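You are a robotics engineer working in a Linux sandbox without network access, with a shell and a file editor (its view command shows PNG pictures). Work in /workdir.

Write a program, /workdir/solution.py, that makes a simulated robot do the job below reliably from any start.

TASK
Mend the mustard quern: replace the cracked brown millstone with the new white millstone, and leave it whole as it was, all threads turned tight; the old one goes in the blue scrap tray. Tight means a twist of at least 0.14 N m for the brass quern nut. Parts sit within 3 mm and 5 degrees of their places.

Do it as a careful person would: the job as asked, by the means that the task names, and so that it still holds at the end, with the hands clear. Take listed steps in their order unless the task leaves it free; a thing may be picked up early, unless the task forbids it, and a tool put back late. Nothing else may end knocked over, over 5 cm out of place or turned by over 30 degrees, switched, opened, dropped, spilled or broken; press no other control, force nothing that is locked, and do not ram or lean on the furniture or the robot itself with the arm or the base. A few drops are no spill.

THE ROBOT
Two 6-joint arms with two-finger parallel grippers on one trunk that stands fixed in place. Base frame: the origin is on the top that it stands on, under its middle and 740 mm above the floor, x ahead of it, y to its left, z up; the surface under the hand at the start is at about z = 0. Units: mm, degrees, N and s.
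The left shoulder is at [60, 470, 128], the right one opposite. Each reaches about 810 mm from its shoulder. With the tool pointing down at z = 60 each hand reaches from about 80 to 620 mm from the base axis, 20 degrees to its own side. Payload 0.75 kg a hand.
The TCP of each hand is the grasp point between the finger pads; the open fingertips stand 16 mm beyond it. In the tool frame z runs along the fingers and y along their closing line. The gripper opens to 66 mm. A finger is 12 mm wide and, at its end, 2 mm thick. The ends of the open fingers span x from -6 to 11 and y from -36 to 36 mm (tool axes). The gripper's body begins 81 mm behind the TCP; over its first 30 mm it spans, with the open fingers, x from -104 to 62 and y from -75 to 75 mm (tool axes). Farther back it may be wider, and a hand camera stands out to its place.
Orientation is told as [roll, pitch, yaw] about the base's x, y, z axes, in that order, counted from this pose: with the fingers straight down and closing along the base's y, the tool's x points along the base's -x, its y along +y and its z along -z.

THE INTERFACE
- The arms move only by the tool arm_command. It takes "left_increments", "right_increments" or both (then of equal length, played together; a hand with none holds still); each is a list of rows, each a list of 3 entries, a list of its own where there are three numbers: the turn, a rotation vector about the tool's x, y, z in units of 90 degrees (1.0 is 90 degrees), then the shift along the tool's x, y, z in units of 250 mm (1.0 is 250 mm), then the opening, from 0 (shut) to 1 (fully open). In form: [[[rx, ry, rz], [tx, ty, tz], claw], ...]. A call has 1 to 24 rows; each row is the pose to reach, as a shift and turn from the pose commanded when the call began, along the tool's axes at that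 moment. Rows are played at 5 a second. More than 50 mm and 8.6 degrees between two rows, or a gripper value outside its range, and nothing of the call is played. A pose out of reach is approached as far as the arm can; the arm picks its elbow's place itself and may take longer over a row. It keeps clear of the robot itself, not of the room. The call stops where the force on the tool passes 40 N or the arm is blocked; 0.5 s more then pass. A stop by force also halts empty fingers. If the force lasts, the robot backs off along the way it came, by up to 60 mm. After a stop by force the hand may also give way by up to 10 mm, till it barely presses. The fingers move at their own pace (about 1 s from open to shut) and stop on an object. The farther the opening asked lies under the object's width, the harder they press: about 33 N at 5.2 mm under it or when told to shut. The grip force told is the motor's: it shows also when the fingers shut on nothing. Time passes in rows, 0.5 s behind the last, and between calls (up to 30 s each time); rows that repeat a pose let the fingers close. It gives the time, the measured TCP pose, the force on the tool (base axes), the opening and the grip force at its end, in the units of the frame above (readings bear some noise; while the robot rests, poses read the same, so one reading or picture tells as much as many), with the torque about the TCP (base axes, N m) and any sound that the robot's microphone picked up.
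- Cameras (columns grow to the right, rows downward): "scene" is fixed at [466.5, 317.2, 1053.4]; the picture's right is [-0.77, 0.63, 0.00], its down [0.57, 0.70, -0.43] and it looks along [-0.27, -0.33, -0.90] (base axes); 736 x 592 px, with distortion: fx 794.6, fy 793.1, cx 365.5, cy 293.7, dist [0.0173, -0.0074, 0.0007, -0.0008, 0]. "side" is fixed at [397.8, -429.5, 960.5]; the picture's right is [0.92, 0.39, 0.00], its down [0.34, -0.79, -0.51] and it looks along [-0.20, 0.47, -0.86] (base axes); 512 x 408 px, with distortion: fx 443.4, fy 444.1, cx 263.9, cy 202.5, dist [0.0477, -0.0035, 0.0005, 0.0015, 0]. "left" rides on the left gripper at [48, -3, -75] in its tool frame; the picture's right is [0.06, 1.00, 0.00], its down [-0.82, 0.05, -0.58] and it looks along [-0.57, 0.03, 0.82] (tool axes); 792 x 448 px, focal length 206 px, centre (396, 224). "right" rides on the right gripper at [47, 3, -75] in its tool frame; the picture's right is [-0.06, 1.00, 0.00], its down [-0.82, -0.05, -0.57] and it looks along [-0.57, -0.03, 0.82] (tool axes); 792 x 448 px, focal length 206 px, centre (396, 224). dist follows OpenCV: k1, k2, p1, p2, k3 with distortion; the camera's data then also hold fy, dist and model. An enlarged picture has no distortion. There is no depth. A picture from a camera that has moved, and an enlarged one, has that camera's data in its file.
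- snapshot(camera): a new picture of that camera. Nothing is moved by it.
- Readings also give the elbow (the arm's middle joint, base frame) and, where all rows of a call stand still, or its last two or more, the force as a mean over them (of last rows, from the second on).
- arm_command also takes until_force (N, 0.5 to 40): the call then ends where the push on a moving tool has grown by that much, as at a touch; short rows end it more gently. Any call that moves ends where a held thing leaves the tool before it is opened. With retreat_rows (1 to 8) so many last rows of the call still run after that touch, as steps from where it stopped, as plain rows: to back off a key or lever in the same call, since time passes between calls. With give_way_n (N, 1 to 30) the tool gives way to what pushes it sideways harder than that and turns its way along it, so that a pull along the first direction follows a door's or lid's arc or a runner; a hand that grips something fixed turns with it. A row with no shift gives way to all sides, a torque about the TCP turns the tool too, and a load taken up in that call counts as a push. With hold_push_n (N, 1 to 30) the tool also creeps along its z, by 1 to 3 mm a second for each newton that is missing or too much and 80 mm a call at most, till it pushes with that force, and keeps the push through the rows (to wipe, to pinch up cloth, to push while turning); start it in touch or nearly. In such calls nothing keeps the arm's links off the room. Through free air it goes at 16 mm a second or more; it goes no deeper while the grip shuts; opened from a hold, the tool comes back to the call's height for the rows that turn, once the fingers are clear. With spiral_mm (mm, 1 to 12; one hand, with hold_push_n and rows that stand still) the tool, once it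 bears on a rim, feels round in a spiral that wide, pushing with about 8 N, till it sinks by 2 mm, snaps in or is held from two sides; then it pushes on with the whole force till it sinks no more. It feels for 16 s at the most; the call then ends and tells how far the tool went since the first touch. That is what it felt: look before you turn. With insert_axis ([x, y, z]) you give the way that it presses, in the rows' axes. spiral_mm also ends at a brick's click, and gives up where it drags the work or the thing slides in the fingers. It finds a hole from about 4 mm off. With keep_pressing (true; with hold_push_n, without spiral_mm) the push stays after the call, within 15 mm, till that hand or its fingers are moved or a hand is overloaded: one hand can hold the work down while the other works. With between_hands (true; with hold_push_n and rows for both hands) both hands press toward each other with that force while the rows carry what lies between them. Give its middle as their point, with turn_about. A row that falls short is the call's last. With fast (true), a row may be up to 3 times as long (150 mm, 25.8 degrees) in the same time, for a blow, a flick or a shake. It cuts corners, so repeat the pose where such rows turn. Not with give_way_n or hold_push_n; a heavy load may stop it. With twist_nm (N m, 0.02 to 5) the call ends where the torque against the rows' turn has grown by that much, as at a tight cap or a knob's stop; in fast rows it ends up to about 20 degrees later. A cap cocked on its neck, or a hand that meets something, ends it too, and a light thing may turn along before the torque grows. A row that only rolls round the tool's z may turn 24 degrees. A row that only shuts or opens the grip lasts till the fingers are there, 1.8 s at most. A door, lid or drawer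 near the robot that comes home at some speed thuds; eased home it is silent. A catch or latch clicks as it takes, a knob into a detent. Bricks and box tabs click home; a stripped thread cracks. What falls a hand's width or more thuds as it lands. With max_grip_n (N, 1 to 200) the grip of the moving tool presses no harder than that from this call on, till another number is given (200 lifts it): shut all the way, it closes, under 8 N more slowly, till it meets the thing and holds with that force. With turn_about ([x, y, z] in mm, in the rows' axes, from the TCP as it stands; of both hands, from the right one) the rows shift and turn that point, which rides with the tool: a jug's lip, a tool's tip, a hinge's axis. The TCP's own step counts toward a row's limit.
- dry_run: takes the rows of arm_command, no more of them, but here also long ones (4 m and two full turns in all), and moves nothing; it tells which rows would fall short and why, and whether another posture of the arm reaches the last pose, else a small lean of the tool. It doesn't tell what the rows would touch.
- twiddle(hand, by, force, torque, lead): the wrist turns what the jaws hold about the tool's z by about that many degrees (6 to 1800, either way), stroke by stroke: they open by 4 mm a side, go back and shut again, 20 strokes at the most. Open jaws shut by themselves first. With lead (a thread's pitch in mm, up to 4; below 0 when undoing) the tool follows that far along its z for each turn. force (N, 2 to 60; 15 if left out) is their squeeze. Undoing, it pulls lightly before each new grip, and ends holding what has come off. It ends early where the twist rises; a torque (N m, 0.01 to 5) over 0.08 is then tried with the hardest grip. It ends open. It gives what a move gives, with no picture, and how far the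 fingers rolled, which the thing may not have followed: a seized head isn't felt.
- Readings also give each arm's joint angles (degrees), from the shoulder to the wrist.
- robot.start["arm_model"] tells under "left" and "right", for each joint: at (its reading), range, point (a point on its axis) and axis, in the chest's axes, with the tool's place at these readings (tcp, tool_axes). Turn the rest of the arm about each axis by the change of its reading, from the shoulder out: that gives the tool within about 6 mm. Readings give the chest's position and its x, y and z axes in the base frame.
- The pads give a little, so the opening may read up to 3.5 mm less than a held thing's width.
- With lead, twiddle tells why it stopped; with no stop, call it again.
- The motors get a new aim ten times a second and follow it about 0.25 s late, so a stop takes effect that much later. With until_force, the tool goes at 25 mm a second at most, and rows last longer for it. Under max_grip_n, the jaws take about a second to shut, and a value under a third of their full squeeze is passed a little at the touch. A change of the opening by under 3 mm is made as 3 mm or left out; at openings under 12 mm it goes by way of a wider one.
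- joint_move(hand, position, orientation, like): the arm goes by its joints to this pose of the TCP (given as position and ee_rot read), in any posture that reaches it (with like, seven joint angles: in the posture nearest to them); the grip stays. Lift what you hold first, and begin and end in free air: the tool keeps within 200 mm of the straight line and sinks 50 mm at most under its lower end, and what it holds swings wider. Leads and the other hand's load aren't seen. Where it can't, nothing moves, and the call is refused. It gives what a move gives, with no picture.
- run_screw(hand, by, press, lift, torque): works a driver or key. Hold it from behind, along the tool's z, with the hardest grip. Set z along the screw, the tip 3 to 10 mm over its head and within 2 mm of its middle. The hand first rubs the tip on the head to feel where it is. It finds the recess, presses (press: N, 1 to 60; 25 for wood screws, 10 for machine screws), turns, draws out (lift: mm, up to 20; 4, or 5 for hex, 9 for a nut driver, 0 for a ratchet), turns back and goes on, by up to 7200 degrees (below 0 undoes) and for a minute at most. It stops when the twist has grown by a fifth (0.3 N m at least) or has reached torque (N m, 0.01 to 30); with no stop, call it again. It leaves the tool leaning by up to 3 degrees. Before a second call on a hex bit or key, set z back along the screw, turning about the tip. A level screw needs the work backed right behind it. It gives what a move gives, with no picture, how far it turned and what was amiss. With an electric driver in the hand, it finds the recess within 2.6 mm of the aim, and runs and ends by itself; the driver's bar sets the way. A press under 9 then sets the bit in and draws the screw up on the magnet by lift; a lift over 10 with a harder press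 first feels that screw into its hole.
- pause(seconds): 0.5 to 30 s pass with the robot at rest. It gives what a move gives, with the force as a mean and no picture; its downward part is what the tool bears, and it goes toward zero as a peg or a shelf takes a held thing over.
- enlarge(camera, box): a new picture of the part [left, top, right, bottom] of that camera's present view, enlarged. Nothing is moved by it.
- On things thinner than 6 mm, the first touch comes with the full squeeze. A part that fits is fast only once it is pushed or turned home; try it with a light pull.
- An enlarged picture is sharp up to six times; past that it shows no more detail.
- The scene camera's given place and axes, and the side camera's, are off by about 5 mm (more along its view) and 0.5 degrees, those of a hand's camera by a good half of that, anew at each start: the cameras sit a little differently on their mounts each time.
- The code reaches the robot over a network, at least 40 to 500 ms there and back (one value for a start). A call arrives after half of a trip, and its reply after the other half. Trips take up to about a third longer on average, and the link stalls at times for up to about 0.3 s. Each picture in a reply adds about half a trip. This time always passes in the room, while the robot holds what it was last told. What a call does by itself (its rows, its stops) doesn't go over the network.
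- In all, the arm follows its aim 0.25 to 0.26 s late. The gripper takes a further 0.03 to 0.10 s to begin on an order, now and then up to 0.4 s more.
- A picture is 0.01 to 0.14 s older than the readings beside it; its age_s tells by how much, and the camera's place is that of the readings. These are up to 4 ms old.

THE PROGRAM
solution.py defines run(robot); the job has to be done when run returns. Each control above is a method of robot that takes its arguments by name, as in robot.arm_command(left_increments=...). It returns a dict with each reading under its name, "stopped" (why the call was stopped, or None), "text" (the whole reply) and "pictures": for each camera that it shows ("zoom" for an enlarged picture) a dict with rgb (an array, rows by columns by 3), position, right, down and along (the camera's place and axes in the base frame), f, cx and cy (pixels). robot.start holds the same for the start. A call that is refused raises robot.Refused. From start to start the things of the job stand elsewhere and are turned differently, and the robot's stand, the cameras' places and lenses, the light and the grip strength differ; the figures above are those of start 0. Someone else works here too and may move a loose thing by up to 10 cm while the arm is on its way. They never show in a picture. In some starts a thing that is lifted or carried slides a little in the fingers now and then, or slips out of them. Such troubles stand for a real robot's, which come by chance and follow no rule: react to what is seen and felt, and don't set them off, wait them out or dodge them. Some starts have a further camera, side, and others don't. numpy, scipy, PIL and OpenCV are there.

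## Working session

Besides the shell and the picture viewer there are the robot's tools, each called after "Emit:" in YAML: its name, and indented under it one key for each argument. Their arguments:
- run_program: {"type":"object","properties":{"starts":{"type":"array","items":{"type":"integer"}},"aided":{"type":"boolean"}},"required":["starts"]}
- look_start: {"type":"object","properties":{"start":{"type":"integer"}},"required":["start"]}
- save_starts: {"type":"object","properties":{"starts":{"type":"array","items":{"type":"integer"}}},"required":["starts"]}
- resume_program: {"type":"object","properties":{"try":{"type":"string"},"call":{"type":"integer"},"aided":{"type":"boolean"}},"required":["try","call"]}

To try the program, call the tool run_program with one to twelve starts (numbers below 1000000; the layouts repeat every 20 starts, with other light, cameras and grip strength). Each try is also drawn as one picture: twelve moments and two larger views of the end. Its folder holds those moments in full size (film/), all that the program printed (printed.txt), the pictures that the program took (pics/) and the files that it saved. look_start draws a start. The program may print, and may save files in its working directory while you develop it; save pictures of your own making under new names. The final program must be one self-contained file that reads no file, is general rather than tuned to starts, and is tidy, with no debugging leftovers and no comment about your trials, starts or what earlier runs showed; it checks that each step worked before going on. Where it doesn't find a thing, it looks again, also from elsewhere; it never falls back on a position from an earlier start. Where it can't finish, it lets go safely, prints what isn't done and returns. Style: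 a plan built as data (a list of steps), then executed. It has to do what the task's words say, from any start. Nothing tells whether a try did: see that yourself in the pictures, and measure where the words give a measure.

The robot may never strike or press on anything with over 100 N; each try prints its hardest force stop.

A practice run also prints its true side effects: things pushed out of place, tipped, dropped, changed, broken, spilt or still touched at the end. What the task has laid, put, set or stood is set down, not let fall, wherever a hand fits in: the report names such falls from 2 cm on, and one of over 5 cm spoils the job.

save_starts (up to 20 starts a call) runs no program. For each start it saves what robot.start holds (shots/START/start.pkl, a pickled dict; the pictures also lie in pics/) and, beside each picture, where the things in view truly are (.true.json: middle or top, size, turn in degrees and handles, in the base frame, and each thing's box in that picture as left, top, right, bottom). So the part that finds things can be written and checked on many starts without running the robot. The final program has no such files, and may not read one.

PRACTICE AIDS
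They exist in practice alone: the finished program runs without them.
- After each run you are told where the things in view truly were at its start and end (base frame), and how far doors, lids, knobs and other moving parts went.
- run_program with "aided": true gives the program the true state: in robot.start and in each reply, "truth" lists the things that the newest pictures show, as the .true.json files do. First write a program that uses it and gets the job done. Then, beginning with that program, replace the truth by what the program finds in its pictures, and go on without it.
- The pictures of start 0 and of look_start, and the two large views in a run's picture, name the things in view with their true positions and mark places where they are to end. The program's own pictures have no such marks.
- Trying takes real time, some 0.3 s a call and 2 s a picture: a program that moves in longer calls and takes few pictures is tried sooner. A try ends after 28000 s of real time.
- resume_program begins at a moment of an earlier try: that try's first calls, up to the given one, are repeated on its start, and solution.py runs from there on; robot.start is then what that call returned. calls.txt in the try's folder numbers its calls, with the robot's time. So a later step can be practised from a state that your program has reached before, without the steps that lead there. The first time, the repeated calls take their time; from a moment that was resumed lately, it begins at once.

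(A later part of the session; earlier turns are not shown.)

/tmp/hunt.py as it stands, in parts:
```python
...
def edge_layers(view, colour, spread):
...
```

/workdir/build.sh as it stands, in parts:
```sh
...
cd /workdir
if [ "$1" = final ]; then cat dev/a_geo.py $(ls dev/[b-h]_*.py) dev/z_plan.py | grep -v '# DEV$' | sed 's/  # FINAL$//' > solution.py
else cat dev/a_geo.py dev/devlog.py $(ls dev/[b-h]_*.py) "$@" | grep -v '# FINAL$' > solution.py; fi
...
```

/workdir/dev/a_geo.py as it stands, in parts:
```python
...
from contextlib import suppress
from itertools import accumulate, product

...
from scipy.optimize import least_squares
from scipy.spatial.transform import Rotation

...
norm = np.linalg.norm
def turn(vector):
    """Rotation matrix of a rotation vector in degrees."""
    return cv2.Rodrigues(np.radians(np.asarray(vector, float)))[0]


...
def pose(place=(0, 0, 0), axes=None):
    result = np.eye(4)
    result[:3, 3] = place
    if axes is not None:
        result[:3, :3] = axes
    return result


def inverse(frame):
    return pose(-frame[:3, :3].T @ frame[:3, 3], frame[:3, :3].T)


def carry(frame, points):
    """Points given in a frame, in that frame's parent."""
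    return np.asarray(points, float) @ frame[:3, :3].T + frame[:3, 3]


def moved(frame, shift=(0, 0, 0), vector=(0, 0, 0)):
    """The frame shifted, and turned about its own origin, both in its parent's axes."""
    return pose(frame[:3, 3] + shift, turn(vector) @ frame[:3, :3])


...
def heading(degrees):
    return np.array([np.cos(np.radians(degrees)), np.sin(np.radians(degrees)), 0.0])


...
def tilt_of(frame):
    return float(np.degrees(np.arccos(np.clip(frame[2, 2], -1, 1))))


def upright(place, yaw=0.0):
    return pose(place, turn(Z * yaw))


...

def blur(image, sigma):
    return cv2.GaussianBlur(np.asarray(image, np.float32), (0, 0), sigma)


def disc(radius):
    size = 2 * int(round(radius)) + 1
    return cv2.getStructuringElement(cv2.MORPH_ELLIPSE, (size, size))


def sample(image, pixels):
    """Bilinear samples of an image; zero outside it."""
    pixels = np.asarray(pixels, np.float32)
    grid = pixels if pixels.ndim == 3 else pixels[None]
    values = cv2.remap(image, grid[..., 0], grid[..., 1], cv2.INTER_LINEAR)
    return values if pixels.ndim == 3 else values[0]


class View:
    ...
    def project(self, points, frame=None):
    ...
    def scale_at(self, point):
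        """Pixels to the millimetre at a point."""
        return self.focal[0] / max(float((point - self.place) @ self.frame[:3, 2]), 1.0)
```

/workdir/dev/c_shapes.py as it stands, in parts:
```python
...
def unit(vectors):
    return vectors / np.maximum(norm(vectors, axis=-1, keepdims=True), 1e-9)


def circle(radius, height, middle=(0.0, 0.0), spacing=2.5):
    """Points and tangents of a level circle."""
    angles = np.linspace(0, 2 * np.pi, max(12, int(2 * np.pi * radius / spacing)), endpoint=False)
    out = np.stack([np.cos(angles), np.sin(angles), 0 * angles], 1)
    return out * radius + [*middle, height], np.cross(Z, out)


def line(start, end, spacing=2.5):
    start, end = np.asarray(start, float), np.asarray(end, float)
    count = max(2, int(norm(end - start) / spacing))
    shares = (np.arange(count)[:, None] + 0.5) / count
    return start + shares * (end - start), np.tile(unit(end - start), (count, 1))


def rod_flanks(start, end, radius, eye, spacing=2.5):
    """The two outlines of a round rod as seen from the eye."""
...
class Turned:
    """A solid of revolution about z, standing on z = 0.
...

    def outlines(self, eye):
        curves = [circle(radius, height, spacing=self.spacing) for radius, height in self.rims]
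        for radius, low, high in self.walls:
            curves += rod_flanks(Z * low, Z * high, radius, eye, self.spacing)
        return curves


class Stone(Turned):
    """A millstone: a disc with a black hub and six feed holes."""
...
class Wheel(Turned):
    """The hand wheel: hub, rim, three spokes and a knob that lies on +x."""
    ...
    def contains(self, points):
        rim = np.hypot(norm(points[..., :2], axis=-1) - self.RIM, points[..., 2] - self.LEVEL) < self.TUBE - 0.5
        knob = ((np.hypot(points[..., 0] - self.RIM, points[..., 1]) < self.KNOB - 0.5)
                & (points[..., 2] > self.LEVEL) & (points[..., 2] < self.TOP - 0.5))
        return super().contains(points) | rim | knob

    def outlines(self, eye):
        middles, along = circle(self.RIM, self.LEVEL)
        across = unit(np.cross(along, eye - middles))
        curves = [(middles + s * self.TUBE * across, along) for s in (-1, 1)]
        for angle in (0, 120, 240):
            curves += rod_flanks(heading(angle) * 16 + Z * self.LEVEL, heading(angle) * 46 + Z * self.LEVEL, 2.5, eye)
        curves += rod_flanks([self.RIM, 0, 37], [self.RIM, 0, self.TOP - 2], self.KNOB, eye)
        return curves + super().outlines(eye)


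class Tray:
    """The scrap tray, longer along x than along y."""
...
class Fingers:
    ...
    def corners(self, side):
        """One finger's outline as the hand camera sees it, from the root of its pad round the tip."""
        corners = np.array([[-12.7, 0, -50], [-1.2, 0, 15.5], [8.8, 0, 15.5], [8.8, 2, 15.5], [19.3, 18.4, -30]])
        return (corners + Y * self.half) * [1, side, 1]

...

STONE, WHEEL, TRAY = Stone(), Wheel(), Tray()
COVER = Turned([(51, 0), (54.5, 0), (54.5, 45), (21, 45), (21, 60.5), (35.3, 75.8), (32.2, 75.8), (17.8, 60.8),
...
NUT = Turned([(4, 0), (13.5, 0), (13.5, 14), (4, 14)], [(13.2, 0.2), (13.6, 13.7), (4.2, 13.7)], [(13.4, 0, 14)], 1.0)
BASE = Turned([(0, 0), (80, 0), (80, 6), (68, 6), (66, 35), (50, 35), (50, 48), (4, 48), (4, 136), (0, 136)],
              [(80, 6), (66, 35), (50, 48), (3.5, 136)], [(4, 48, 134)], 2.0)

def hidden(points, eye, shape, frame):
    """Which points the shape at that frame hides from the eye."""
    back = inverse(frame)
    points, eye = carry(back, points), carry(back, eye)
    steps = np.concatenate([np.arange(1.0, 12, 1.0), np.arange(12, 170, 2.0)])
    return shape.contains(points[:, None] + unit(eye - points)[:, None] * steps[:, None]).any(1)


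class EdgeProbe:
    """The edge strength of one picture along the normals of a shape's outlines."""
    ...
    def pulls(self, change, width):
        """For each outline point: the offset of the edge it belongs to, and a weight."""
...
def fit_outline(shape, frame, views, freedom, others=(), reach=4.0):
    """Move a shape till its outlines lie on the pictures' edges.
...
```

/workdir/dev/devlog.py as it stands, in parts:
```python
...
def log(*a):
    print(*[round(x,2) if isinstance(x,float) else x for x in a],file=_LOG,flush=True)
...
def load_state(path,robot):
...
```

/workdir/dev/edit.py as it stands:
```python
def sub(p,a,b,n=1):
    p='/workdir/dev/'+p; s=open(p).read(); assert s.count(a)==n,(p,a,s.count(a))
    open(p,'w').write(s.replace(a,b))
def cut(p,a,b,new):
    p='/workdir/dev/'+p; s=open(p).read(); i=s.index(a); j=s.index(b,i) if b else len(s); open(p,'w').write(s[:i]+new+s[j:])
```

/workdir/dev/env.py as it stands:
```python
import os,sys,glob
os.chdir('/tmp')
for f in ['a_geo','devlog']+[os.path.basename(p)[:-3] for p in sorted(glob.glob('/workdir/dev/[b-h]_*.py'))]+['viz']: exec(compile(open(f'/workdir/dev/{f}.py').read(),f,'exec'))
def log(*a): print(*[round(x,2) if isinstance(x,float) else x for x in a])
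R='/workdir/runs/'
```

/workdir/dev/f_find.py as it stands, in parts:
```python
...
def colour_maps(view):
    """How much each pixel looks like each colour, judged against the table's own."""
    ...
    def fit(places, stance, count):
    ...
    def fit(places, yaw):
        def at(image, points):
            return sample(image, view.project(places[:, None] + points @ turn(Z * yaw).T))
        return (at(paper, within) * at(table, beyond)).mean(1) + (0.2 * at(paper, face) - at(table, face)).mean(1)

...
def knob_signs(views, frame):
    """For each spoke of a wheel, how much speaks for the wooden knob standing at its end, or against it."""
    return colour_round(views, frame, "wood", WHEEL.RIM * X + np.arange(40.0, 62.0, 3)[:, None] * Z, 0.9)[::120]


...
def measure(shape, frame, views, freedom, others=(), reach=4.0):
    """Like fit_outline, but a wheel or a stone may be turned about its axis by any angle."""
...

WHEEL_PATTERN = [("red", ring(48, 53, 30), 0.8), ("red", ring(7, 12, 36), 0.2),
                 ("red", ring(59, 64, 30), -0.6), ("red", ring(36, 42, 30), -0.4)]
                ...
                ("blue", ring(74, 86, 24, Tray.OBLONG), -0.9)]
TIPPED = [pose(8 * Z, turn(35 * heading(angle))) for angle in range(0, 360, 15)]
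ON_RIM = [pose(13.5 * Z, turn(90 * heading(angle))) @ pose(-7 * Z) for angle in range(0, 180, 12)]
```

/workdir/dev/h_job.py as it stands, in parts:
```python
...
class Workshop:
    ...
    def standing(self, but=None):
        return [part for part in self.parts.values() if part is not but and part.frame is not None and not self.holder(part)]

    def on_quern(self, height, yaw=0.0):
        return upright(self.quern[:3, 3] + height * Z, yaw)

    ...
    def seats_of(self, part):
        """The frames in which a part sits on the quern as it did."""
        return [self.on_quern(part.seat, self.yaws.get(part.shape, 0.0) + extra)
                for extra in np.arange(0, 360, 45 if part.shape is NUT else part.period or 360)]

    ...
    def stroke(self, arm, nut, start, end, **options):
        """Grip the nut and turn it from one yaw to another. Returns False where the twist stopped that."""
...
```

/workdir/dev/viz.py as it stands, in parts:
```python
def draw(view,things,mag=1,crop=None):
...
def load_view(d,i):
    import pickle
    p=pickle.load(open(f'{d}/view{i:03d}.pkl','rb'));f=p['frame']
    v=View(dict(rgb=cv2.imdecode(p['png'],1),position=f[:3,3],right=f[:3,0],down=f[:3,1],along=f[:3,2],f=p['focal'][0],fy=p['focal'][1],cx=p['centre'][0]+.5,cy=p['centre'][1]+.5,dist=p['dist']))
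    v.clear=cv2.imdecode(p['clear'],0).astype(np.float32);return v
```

View /tmp/m.png

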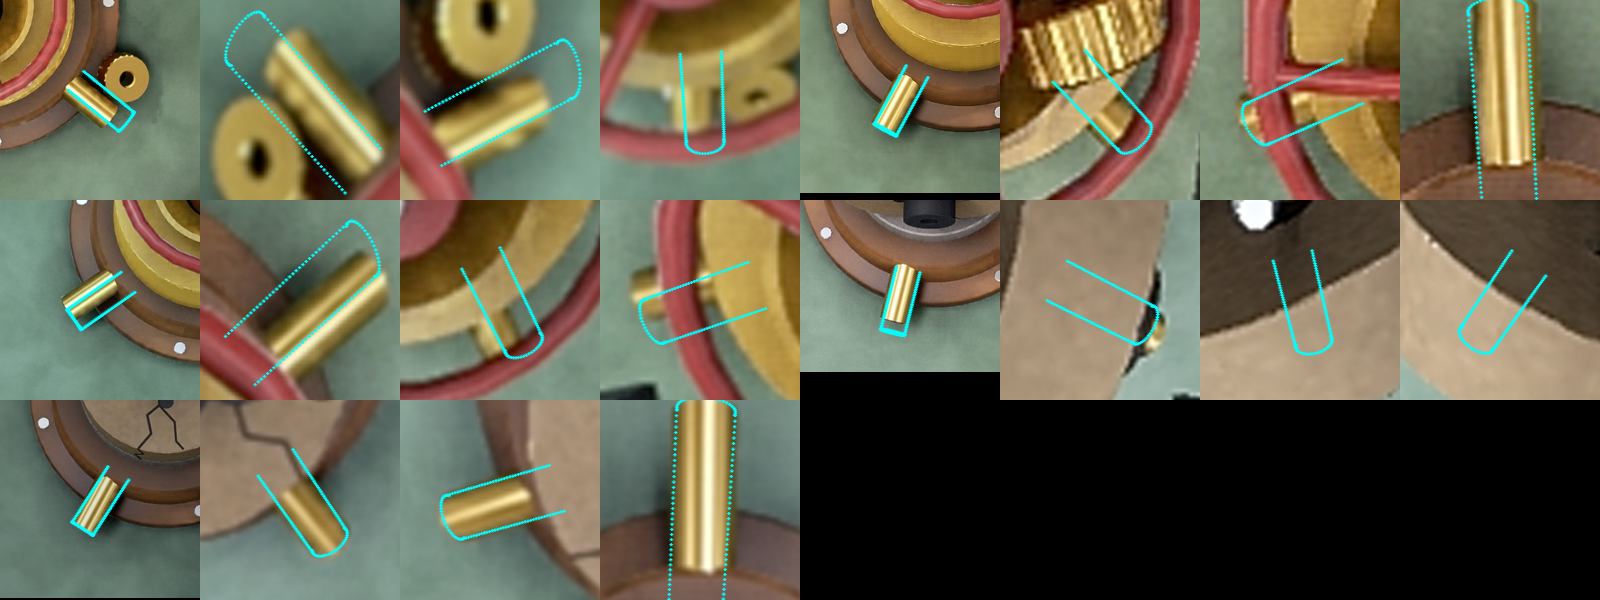

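```bash
cd /workdir; cat > /tmp/e.py <<'EOF'
exec(open('/workdir/dev/edit.py').read())
sub('a_geo.py','from itertools import','from functools import lru_cache\nfrom itertools import')
sub('a_geo.py','from scipy.spatial.transform','from scipy.spatial import cKDTree\nfrom scipy.spatial.transform')
sub('a_geo.py','''    grid = pixels if pixels.ndim == 3 else pixels[None]
''','''    if pixels.ndim == 2 and len(pixels) > 30000:
        return np.concatenate([sample(image, half) for half in np.array_split(pixels, 2)])
    grid = pixels if pixels.ndim == 3 else pixels[None]
''')
sub('a_geo.py','''def blur(image''','''def attitudes(count):
    """Frames whose z axes are spread evenly over all directions, from straight up to straight down."""
    return [pose(axes=turn(np.degrees(np.arccos(1 - 2 * k / (count - 1))) * heading(137.5 * k))) for k in range(count)]


def blur(image''')
# shapes
sub('c_shapes.py','''        return super().contains(points) | rim | knob
''','''        spokes = [(np.hypot(points @ heading(angle + 90), points[..., 2] - self.LEVEL) < 2)
                  & (np.abs(points @ heading(angle) - 30) < 20) for angle in (0, 120, 240)]
        return super().contains(points) | rim | knob | np.any(spokes, axis=0)
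''')
sub('c_shapes.py','''        return curves + super().outlines(eye)


class Tray''','''        if eye[2] < self.LEVEL:
            curves += [circle(14, 0), circle(4.5, 0)]
        return curves + super().outlines(eye)


class Base(Turned):
    """The quern's foot with the bed stone, the spindle and, toward -y, the spout."""

    def __init__(self):
        super().__init__([(0, 0), (80, 0), (80, 6), (68, 6), (66, 35), (50, 35), (50, 48), (4, 48), (4, 136), (0, 136)], [], [])
        self.radius = 96.0

    def contains(self, points):
        spout = (np.hypot(points[..., 0], points[..., 2] - 22) < 6.5) & (np.abs(points[..., 1] + 48) < 48)
        return super().contains(points) | spout


class Tray''')
sub('c_shapes.py','''    def outlines(self, eye):
        return [line(corners[i]''','''    def filling(self, stroke):
        """Points that fill the fingers and what each sweeps as it shuts by a stroke."""
        back, across, out = np.mgrid[0:62:4, 0:1:5j, 0:1:4j].reshape(3, -1)
        points = np.stack([-3.5 - 0.18 * back + across * (13 + 0.41 * back),
                           self.half - stroke + out * (stroke + 2 + 0.36 * back), 16 - back], 1)
        return np.vstack([points, points * [1, -1, 1]])

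    def outlines(self, eye):
        return [line(corners[i]''')
sub('c_shapes.py','STONE, WHEEL, TRAY = Stone(), Wheel(), Tray()','STONE, WHEEL, BASE, TRAY = Stone(), Wheel(), Base(), Tray()')
cut('c_shapes.py','BASE = Turned(','def hidden(','''

@lru_cache(None)
def filling(shape):
    """Points that fill a shape."""
    points = np.mgrid[-shape.radius:shape.radius:2, -shape.radius:shape.radius:2, 0.8:shape.height:2].reshape(3, -1).T
    return points[shape.contains(points)]


def middle_of(shape):
    return filling(shape).mean(0) * Z


class Clutter:
    """The table and some shapes at their frames."""

    def __init__(self, things):
        self.tree = cKDTree(np.vstack([carry(frame, filling(shape)) for shape, frame in things]))

    def distance(self, points, most):
        """How far points lie from all of it; what is more than the most is not told exactly."""
        return np.minimum(self.tree.query(points, distance_upper_bound=most + 2)[0] - 1.5, points[..., 2])


''')
# finding
cut('f_find.py','TIPPED = ',None,'')
sub('f_find.py','''WHEEL_PATTERN = ''','''def edge_layers(view, colour, spread):
    """For each of eight directions, how much edge faces that way within a spread of each pixel, on or beside a colour."""
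    down, right = np.gradient(blur(np.sqrt(view.rgb + 12), 0.8), axis=(0, 1))
    strengths = np.array([2 * norm(right * x + down * y, axis=-1) for x, y, _ in map(heading, np.arange(8) * 22.5)])
    near = cv2.dilate(colour_maps(view)[colour], disc(spread + 2))
    layers = np.float32(strengths / (strengths + 1.5) * (strengths > 0.9 * strengths.max(0)) * near)
    layers = np.array([blur(cv2.dilate(layer, disc(spread)), spread / 2) for layer in layers])
    return layers - layers.mean(0) / 2


def edge_under(view, layers, shape, frame, shifts):
    """How much edge lies under the outlines of a shape, for each of many shifts of its frame."""
    points, tangents = (np.vstack(values) for values in zip(*shape.outlines(carry(inverse(frame), view.place))))
    chosen = np.linspace(0, len(points) - 1, 60).astype(int)
    chosen = chosen[~hidden(carry(frame, points[chosen]), view.place, shape, frame)]
    points, ahead = carry(frame, points[chosen]), carry(frame, points[chosen] + tangents[chosen])
    right, down = (view.project(ahead) - view.project(points)).T
    facing = np.round(np.degrees(np.arctan2(right, -down)) / 22.5).astype(int) % 8
    pixels = np.clip(view.project(shifts[:, None] + points) + 0.5, 0, view.size - 1).astype(int)
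    return layers[facing, pixels[..., 1], pixels[..., 0]].mean(1)


def likely_middles(shape, colour, views, place, others, step):
    """Points round a place where a fallen shape may have its middle, and which of the views see each."""
    points = np.mgrid[-120:120:step, -120:120:step, 4:165:step].reshape(3, -1).T + place * [1, 1, 0]
    shown = np.array([sample(blur(colour_maps(view)[colour] * view.clear, shape.radius * view.scale_at(place) / 4),
                             view.project(points)) for view in views])
    chosen = np.flatnonzero((shown > 0.25).sum(0) > 1)
    room = Clutter(others).distance(points[chosen], shape.radius + 3)
    chosen = chosen[(room > 3) & (room < shape.radius + 3)]
    points, shown = points[chosen], shown[:, chosen]
    if not len(points):
        return points, shown
    seen = np.array([(sample(view.clear, view.project(points)) > 0.99)
                     & ~np.any([hidden(points, view.place, *other) for other in others], axis=0) for view in views])
    chosen = np.argsort(-(shown * seen).sum(0) / (seen.sum(0) + 0.5))[:6000]
    return points[chosen], seen[:, chosen]


def find_fallen(shape, colour, views, place, others, guesses):
    """Search several views for a shape that may lie anyhow round a place, or at one of some guessed frames.

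    Returns the frame that explains most edges, and the share of its outline that lies on them.
    """
    step, middle, found = 2.6 + 0.08 * shape.radius, middle_of(shape), []
    points, seen = likely_middles(shape, colour, views, place, others, step)
    layers = [edge_layers(view, colour, 0.45 * step * view.scale_at(place)) for view in views]
    for attitude in attitudes(180)[:90 if shape is NUT else 180] if len(points) else []:
        frame, shifts = moved(attitude @ pose(-middle), points.mean(0)), points - points.mean(0)
        scores = sum(edge_under(view, edges, shape, frame, shifts) * sees for view, edges, sees in zip(views, layers, seen))
        scores /= seen.sum(0) + 0.5
        found += [(scores[index], moved(frame, shifts[index])) for index in np.argsort(-scores)[:3]]
    frames = list(guesses)
    for _, frame in sorted(found, key=lambda entry: -entry[0]):
        if len(frames) < 16 and all(norm(carry(frame, middle) - carry(other, middle)) > 2 * step
                                    or frame[:3, 2] @ other[:3, 2] < 0.9 for other in frames):
            frames.append(frame)

    def refine(frame):
        frame, share = measure(shape, frame, views, [4, 4, 4, 10, 10, 10], others, step)
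        if shape is WHEEL:
            frame = frame @ upright((0, 0, 0), 120 * np.argmax(knob_signs(views, frame)))
        frame, share = fit_outline(shape, frame, views, [2, 2, 2, 4, 4, 4], others, 2)
        count = sum(EdgeProbe(view, shape, frame, others, 1).count for view in views)
        return (share - 0.55) * np.sqrt(count), frame, share

    fits = sorted(map(refine, frames), key=lambda fit: -fit[0])
    for merit, frame, share in fits[:4]: log('    fallen?', carry(frame, shape.height / 2 * Z).round(0), 't%.0f merit %.1f share %.2f' % (tilt_of(frame), merit, share))  # DEV
    return fits[0][1:]


WHEEL_PATTERN = ''')
EOF
python3 /tmp/e.py
cat > /tmp/t.py <<'EOF'
exec(open('/workdir/dev/env.py').read())
TIPPED=ON_RIM=[]
ims=[]
for a in sys.argv[2:]:
    d=R+a; n=len(glob.glob(d+'/view*.pkl'))
    shop,_=load_state(d+'/state_seen.pkl',None)
    shop.quern=upright(shop.quern[:3,3],shop.yaws[WHEEL])
    part=shop.parts[sys.argv[1]]; views=[load_view(d,n-k) for k in (3,2,1,0)]
    others=[(p.shape,p.frame) for p in shop.standing(part)]+[(BASE,shop.quern)]
    col={'nut':'brass','wheel':'red','cover':'yellow','old stone':'brown'}[sys.argv[1]]
    key={'nut':'NUT','wheel':'WHL','cover':'COV','old stone':'OLD'}[sys.argv[1]]
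    import re
    t=time.time()
    print(a,re.findall(key+' [^|]*',[l for l in open(d+'/log.txt') if 'TRUTH' in l][-1]),'Q',shop.quern[:3,3])
    f,s=find_fallen(part.shape,col,views,shop.quern[:3,3]+90*Z,others,shop.seats_of(part)[:1]); print('   time %.0f'%(time.time()-t))
    ims+=[draw(v,[(part.shape,f)],m,200) for v,m in zip(views[:2],(.5,2) if part.shape is NUT else (.4,1))]
cv2.imwrite('/tmp/m.png',grid(ims,8))
EOF
cat >> dev/devlog.py <<'EOF'
TIPPED=ON_RIM=[]
def wheel_rightings(): pass
def nut_rightings(): pass
EOF
python3 /tmp/t.py wheel 038_start{123,132,127,139,121} 2>&1 | cut -c1-170 > /tmp/o1 & python3 /tmp/t.py "old stone" 041_start145 038_start120 038_start122| cut -c1-170; python3 /tmp/t.py nut 037_start{119,109,101} 038_start123; wait; cat /tmp/o1
```

```text
041_start145 [] Q [131.75 -26.42  -0.87]
    fallen? [166. -17.  97.] t90 merit 11.3 share 0.92
    fallen? [166. -17.  97.] t90 merit 11.3 share 0.92
    fallen? [133. -26.  46.] t172 merit -1.1 share 0.51
    fallen? [136. -25.  26.] t167 merit -1.4 share 0.47
   time 24
038_start120 ['OLD 182,-70,69 y90 t0 '] Q [173.37 -73.14  -0.26]
    fallen? [173. -73.  68.] t0 merit 13.9 share 0.96
    fallen? [173. -73.  52.] t180 merit 10.5 share 0.98
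    fallen? [173. -73.  52.] t180 merit 10.2 share 0.97
    fallen? [173. -73.  52.] t179 merit 10.1 share 0.97
   time 25
038_start122 ['OLD 260,-80,50 y-3 t90 '] Q [218.23  66.2   -0.5 ]
    fallen? [217.  68.  71.] t5 merit -3.4 share 0.45
    fallen? [253.  42.  64.] t79 merit -4.8 share 0.40
    fallen? [247.  70.  50.] t109 merit -4.9 share 0.37
    fallen? [233.  24.  54.] t82 merit -5.5 share 0.37
   time 24
037_start119 ['NUT 265,44,122 y-119 t64 '] Q [271.85  29.49   1.38]
    fallen? [269.  54. 123.] t64 merit 7.9 share 0.84
    fallen? [271.  53. 118.] t55 merit 3.0 share 0.67
    fallen? [272.  53. 113.] t64 merit 3.0 share 0.68
    fallen? [269.  53. 112.] t57 merit 2.8 share 0.67
   time 15
037_start109 ['NUT 131,-53,12 y36 t156 '] Q [224.12 -34.71   0.61]
    fallen? [137. -59.  11.] t18 merit 7.6 share 0.85
    fallen? [137. -58.  11.] t18 merit 7.4 share 0.84
    fallen? [137. -58.  11.] t18 merit 7.2 share 0.83
    fallen? [137. -58.  11.] t18 merit 7.1 share 0.83
   time 16
037_start101 ['NUT 268,-80,141 y-47 t0 '] Q [268.9  -83.02   1.29]
    fallen? [269. -83. 141.] t1 merit 10.2 share 0.94
    fallen? [269. -83. 141.] t1 merit 10.2 share 0.93
    fallen? [269. -83. 141.] t1 merit 10.1 share 0.93
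    fallen? [269. -83. 141.] t1 merit 10.1 share 0.93
   time 14
038_start123 ['NUT 102,243,7 y-88 t0 '] Q [155.77  17.52  -1.56]
    fallen? [186. -17.  69.] t88 merit 3.1 share 0.80
    fallen? [201.  14.  66.] t93 merit 3.0 share 0.84
    fallen? [192. -10.  70.] t91 merit 2.9 share 0.77
    fallen? [185. -17.  69.] t92 merit 2.9 share 0.77
   time 11
038_start123 ['WHL 154,30,140 y-87 t32 '] Q [155.77  17.52  -1.56]
    fallen? [143.  28. 139.] t35 merit 3.0 share 0.63
    fallen? [144.  27. 140.] t140 merit -3.5 share 0.46
    fallen? [135.  29. 136.] t154 merit -3.9 share 0.45
    fallen? [139.  32. 129.] t17 merit -3.9 share 0.45
   time 27
038_start132 ['WHL 181,68,130 y6 t66 '] Q [177.94  39.85   1.47]
    fallen? [176.  79. 129.] t66 merit 5.4 share 0.70
    fallen? [176.  79. 129.] t66 merit 5.3 share 0.69
    fallen? [155.  90.  43.] t79 merit -1.5 share 0.49
    fallen? [168.  96.  54.] t92 merit -2.2 share 0.47
   time 22
038_start127 ['WHL 132,31,122 y74 t0 '] Q [130.74  28.72   0.21]
    fallen? [130.  29. 122.] t2 merit 7.5 share 0.74
    fallen? [131.  30. 113.] t165 merit 1.8 share 0.60
    fallen? [129.  26. 114.] t161 merit 1.5 share 0.59
    fallen? [131.  31. 119.] t10 merit 0.8 share 0.57
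   time 22
038_start139 ['WHL 268,19,122 y-95 t0 '] Q [278.82  19.82   1.15]
    fallen? [279.  20. 123.] t1 merit 7.9 share 0.75
    fallen? [279.  20. 123.] t1 merit 7.8 share 0.75
    fallen? [279.  20. 118.] t179 merit 6.3 share 0.70
    fallen? [279.  19. 121.] t176 merit 0.9 share 0.57
   time 22
038_start121 ['WHL 101,-115,18 y-1 t163 '] Q [256.12 -85.48  -0.28]
    fallen? [ 124. -123.   17.] t68 merit -3.9 share 0.42
    fallen? [ 137. -142.   40.] t115 merit -4.1 share 0.40
    fallen? [ 144. -128.   62.] t105 merit -4.4 share 0.41
    fallen? [ 139. -123.   36.] t90 merit -5.0 share 0.39
   time 16
```

```bash
cd /workdir; cat > /tmp/v.py <<'EOF'
exec(open('/workdir/dev/env.py').read())
ims=[]
for a in ('038_start139','038_start127'):
    d=R+a; n=len(glob.glob(d+'/view*.pkl'))
    shop,_=load_state(d+'/state_seen.pkl',None)
    views=[load_view(d,n-k) for k in (3,2,1,0)]
    oth=[(p.shape,p.frame) for p in shop.standing() if p.mounted]+[(BASE,shop.quern)]
    oth=[o for o in oth if o[0] is not WHEEL]
    f,s=measure(WHEEL,shop.on_quern(90,-95 if '139' in a else 74),views,[3,3,3,3,3,5],oth,4); print(s)
    for v,m in zip(views[:2],(1.8,4.4)):
        im=draw(v,[],m); p=EdgeProbe(v,WHEEL,f,oth,2); near=p.pulls(np.zeros(6),.4)[2]
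        for x,k in zip(p.pixels,near): cv2.circle(im,tuple(((x+.5)*m*16-8).astype(int)),24,(255,255,0) if k else (255,0,255),-1,cv2.LINE_AA,4)
        c=(p.pixels.mean(0)*m).astype(int); ims.append(np.pad(im,((400,400),(400,400),(0,0)))[c[1]+30:c[1]+770,c[0]+30:c[0]+770])
cv2.imwrite('/tmp/m.png',grid(ims[:2],2))
EOF
python3 /tmp/v.py
```

```text
0.7403245942571786
0.7334605597964376
```

View /tmp/m.png

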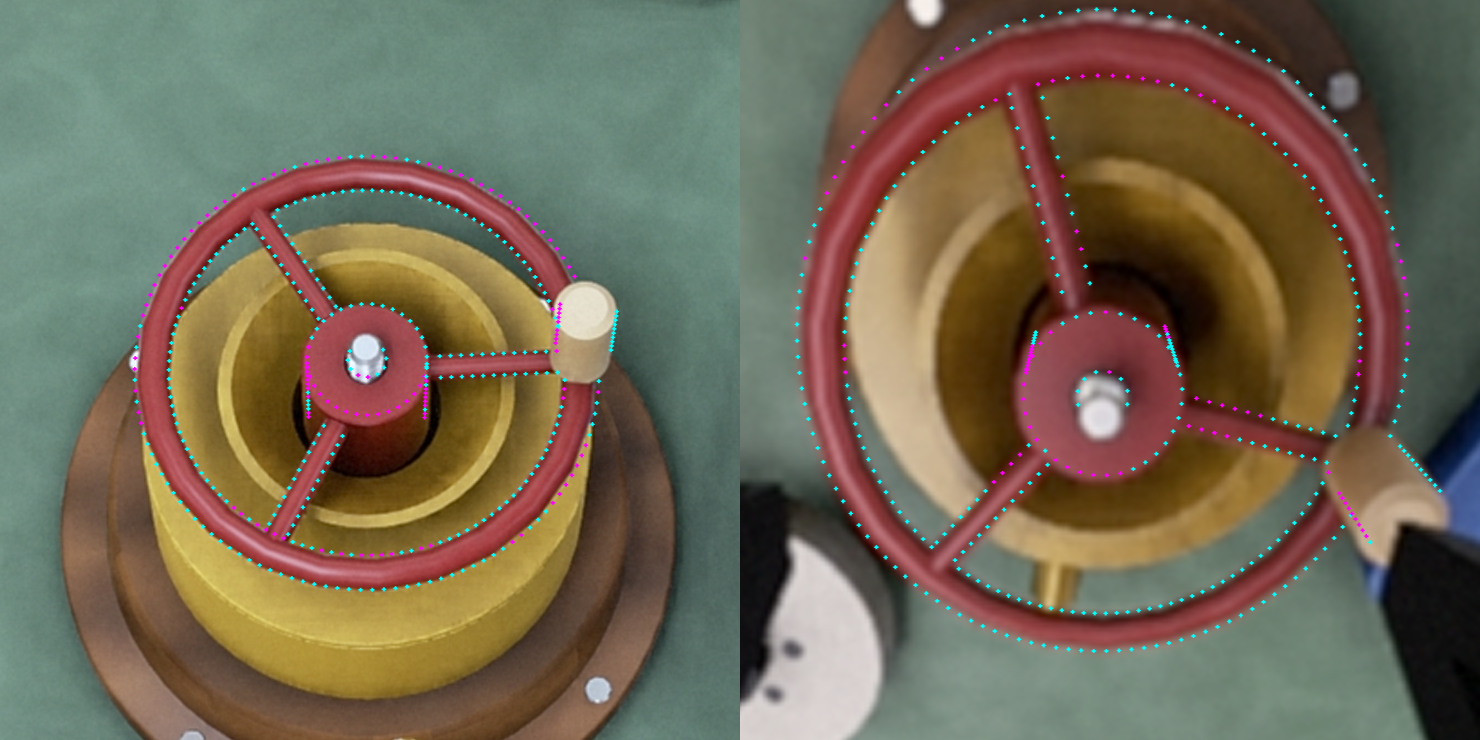

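```bash
cd /workdir; cat > /tmp/v.py <<'EOF'
exec(open('/workdir/dev/env.py').read())
class W(Wheel):
    def __init__(s,**k):
        s.p=dict(RIM=50.5,TUBE=4,LEVEL=29.5,HUB=14,SP=2.5,KNOB=6.5,KR=50.5,N=0,BORE=4.5,SL=29.5); s.p.update(k); s.__dict__.update(s.p)
        Turned.__init__(s,[(s.BORE,0),(s.HUB,0),(s.HUB,36),(s.BORE,36)],[(s.HUB,36),(s.BORE,36)],[(s.HUB,0,36)])
    def outlines(s,eye):
        if s.N:
            c=[s.RIM*heading(360*i/s.N)+s.LEVEL*Z for i in range(s.N+1)]
            curves=[f for a,b in zip(c,c[1:]) for f in rod_flanks(a,b,s.TUBE,eye)]
        else:
            middles, along = circle(s.RIM, s.LEVEL); across = unit(np.cross(along, eye - middles))
            curves = [(middles + k * s.TUBE * across, along) for k in (-1, 1)]
        for angle in (0, 120, 240):
            curves += rod_flanks(heading(angle) * 16 + Z * s.SL, heading(angle) * 46 + Z * s.SL, s.SP, eye)
        curves += rod_flanks([s.KR, 0, 37], [s.KR, 0, s.TOP - 2], s.KNOB, eye)
        return curves + Turned.outlines(s,eye)
D=[]
for a in ('038_start139','038_start127','038_start132','038_start123','037_start109'):
    d=R+a; n=len(glob.glob(d+'/view*.pkl'))
    shop,_=load_state(d+'/state_seen.pkl',None)
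    views=[load_view(d,n-k) for k in (3,2,1,0)]
    oth=[(p.shape,p.frame) for p in shop.standing() if p.mounted and p.shape is not WHEEL]+[(BASE,shop.quern)]
    f=find_fallen(WHEEL,'red',views,shop.quern[:3,3]+90*Z,oth,[shop.on_quern(90,shop.yaws[WHEEL])])[0]
    D.append([views,f,oth])
import pickle; pickle.dump([(None,f) for _,f,_ in D],open('/tmp/wf.pkl','wb'))
def ev(p,refit=False):
    w=W(**p); out=[]
    for e in D:
        if refit: e[1]=fit_outline(w,e[1],e[0],[2,2,2,3,3,3],e[2],2)[0]
        P=[EdgeProbe(v,w,e[1],e[2],1.5) for v in e[0]]
        r=[q.pulls(np.zeros(6),.4) for q in P]
        out.append((np.concatenate([x[2] for x in r]).mean(),np.concatenate([x[1]*(0.3+(0.25*q.scale)**2) for x,q in zip(r,P)]).mean()))
    return np.array(out)
p=dict(W().p)
for it in range(2):
    print(p,ev(p,True).T,flush=True)
    for k,ds in (('TUBE',(-.8,-.5,-.25,.25)),('HUB',(-.3,.3,.6,1)),('RIM',(-.4,.4)),('N',(16,18,20,24)),('RIM',(-.3,.3,.6)),('SP',(-.25,.25)),('KNOB',(-.3,.5,1)),('KR',(-.5,.5)),('LEVEL',(-1,-.5,.5,1)),('SL',(-1,.5,1)),):
        c=[p]+[{**p,k:(d if k=='N' else p[k]+d)} for d in ds]; s=[ev(q)[:,1].mean() for q in c]; p=c[int(np.argmax(s))]
        if k=='N': print(np.array(s)*100)
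print(p,ev(p,True).T)
EOF
timeout 560 python3 /tmp/v.py | grep -v fallen
```

```text
{'RIM': 50.5, 'TUBE': 4, 'LEVEL': 29.5, 'HUB': 14, 'SP': 2.5, 'KNOB': 6.5, 'KR': 50.5, 'N': 0, 'BORE': 4.5, 'SL': 29.5} [[0.75 0.73 0.7  0.63 0.73]
 [0.3  0.31 0.26 0.25 0.29]]
[31.81 26.09 27.19 28.31 29.95]
{'RIM': 50.1, 'TUBE': 3.75, 'LEVEL': 30.0, 'HUB': 15, 'SP': 2.75, 'KNOB': 7.0, 'KR': 51.0, 'N': 0, 'BORE': 4.5, 'SL': 29.5} [[0.91 0.93 0.79 0.76 0.9 ]
 [0.39 0.41 0.3  0.3  0.37]]
[35.36 31.77 32.95 34.06 35.47]
{'RIM': 50.1, 'TUBE': 3.75, 'LEVEL': 30.0, 'HUB': 15, 'SP': 2.75, 'KNOB': 7.0, 'KR': 51.0, 'N': 24, 'BORE': 4.5, 'SL': 30.0} [[0.94 0.94 0.79 0.8  0.93]
 [0.4  0.43 0.3  0.32 0.39]]
```

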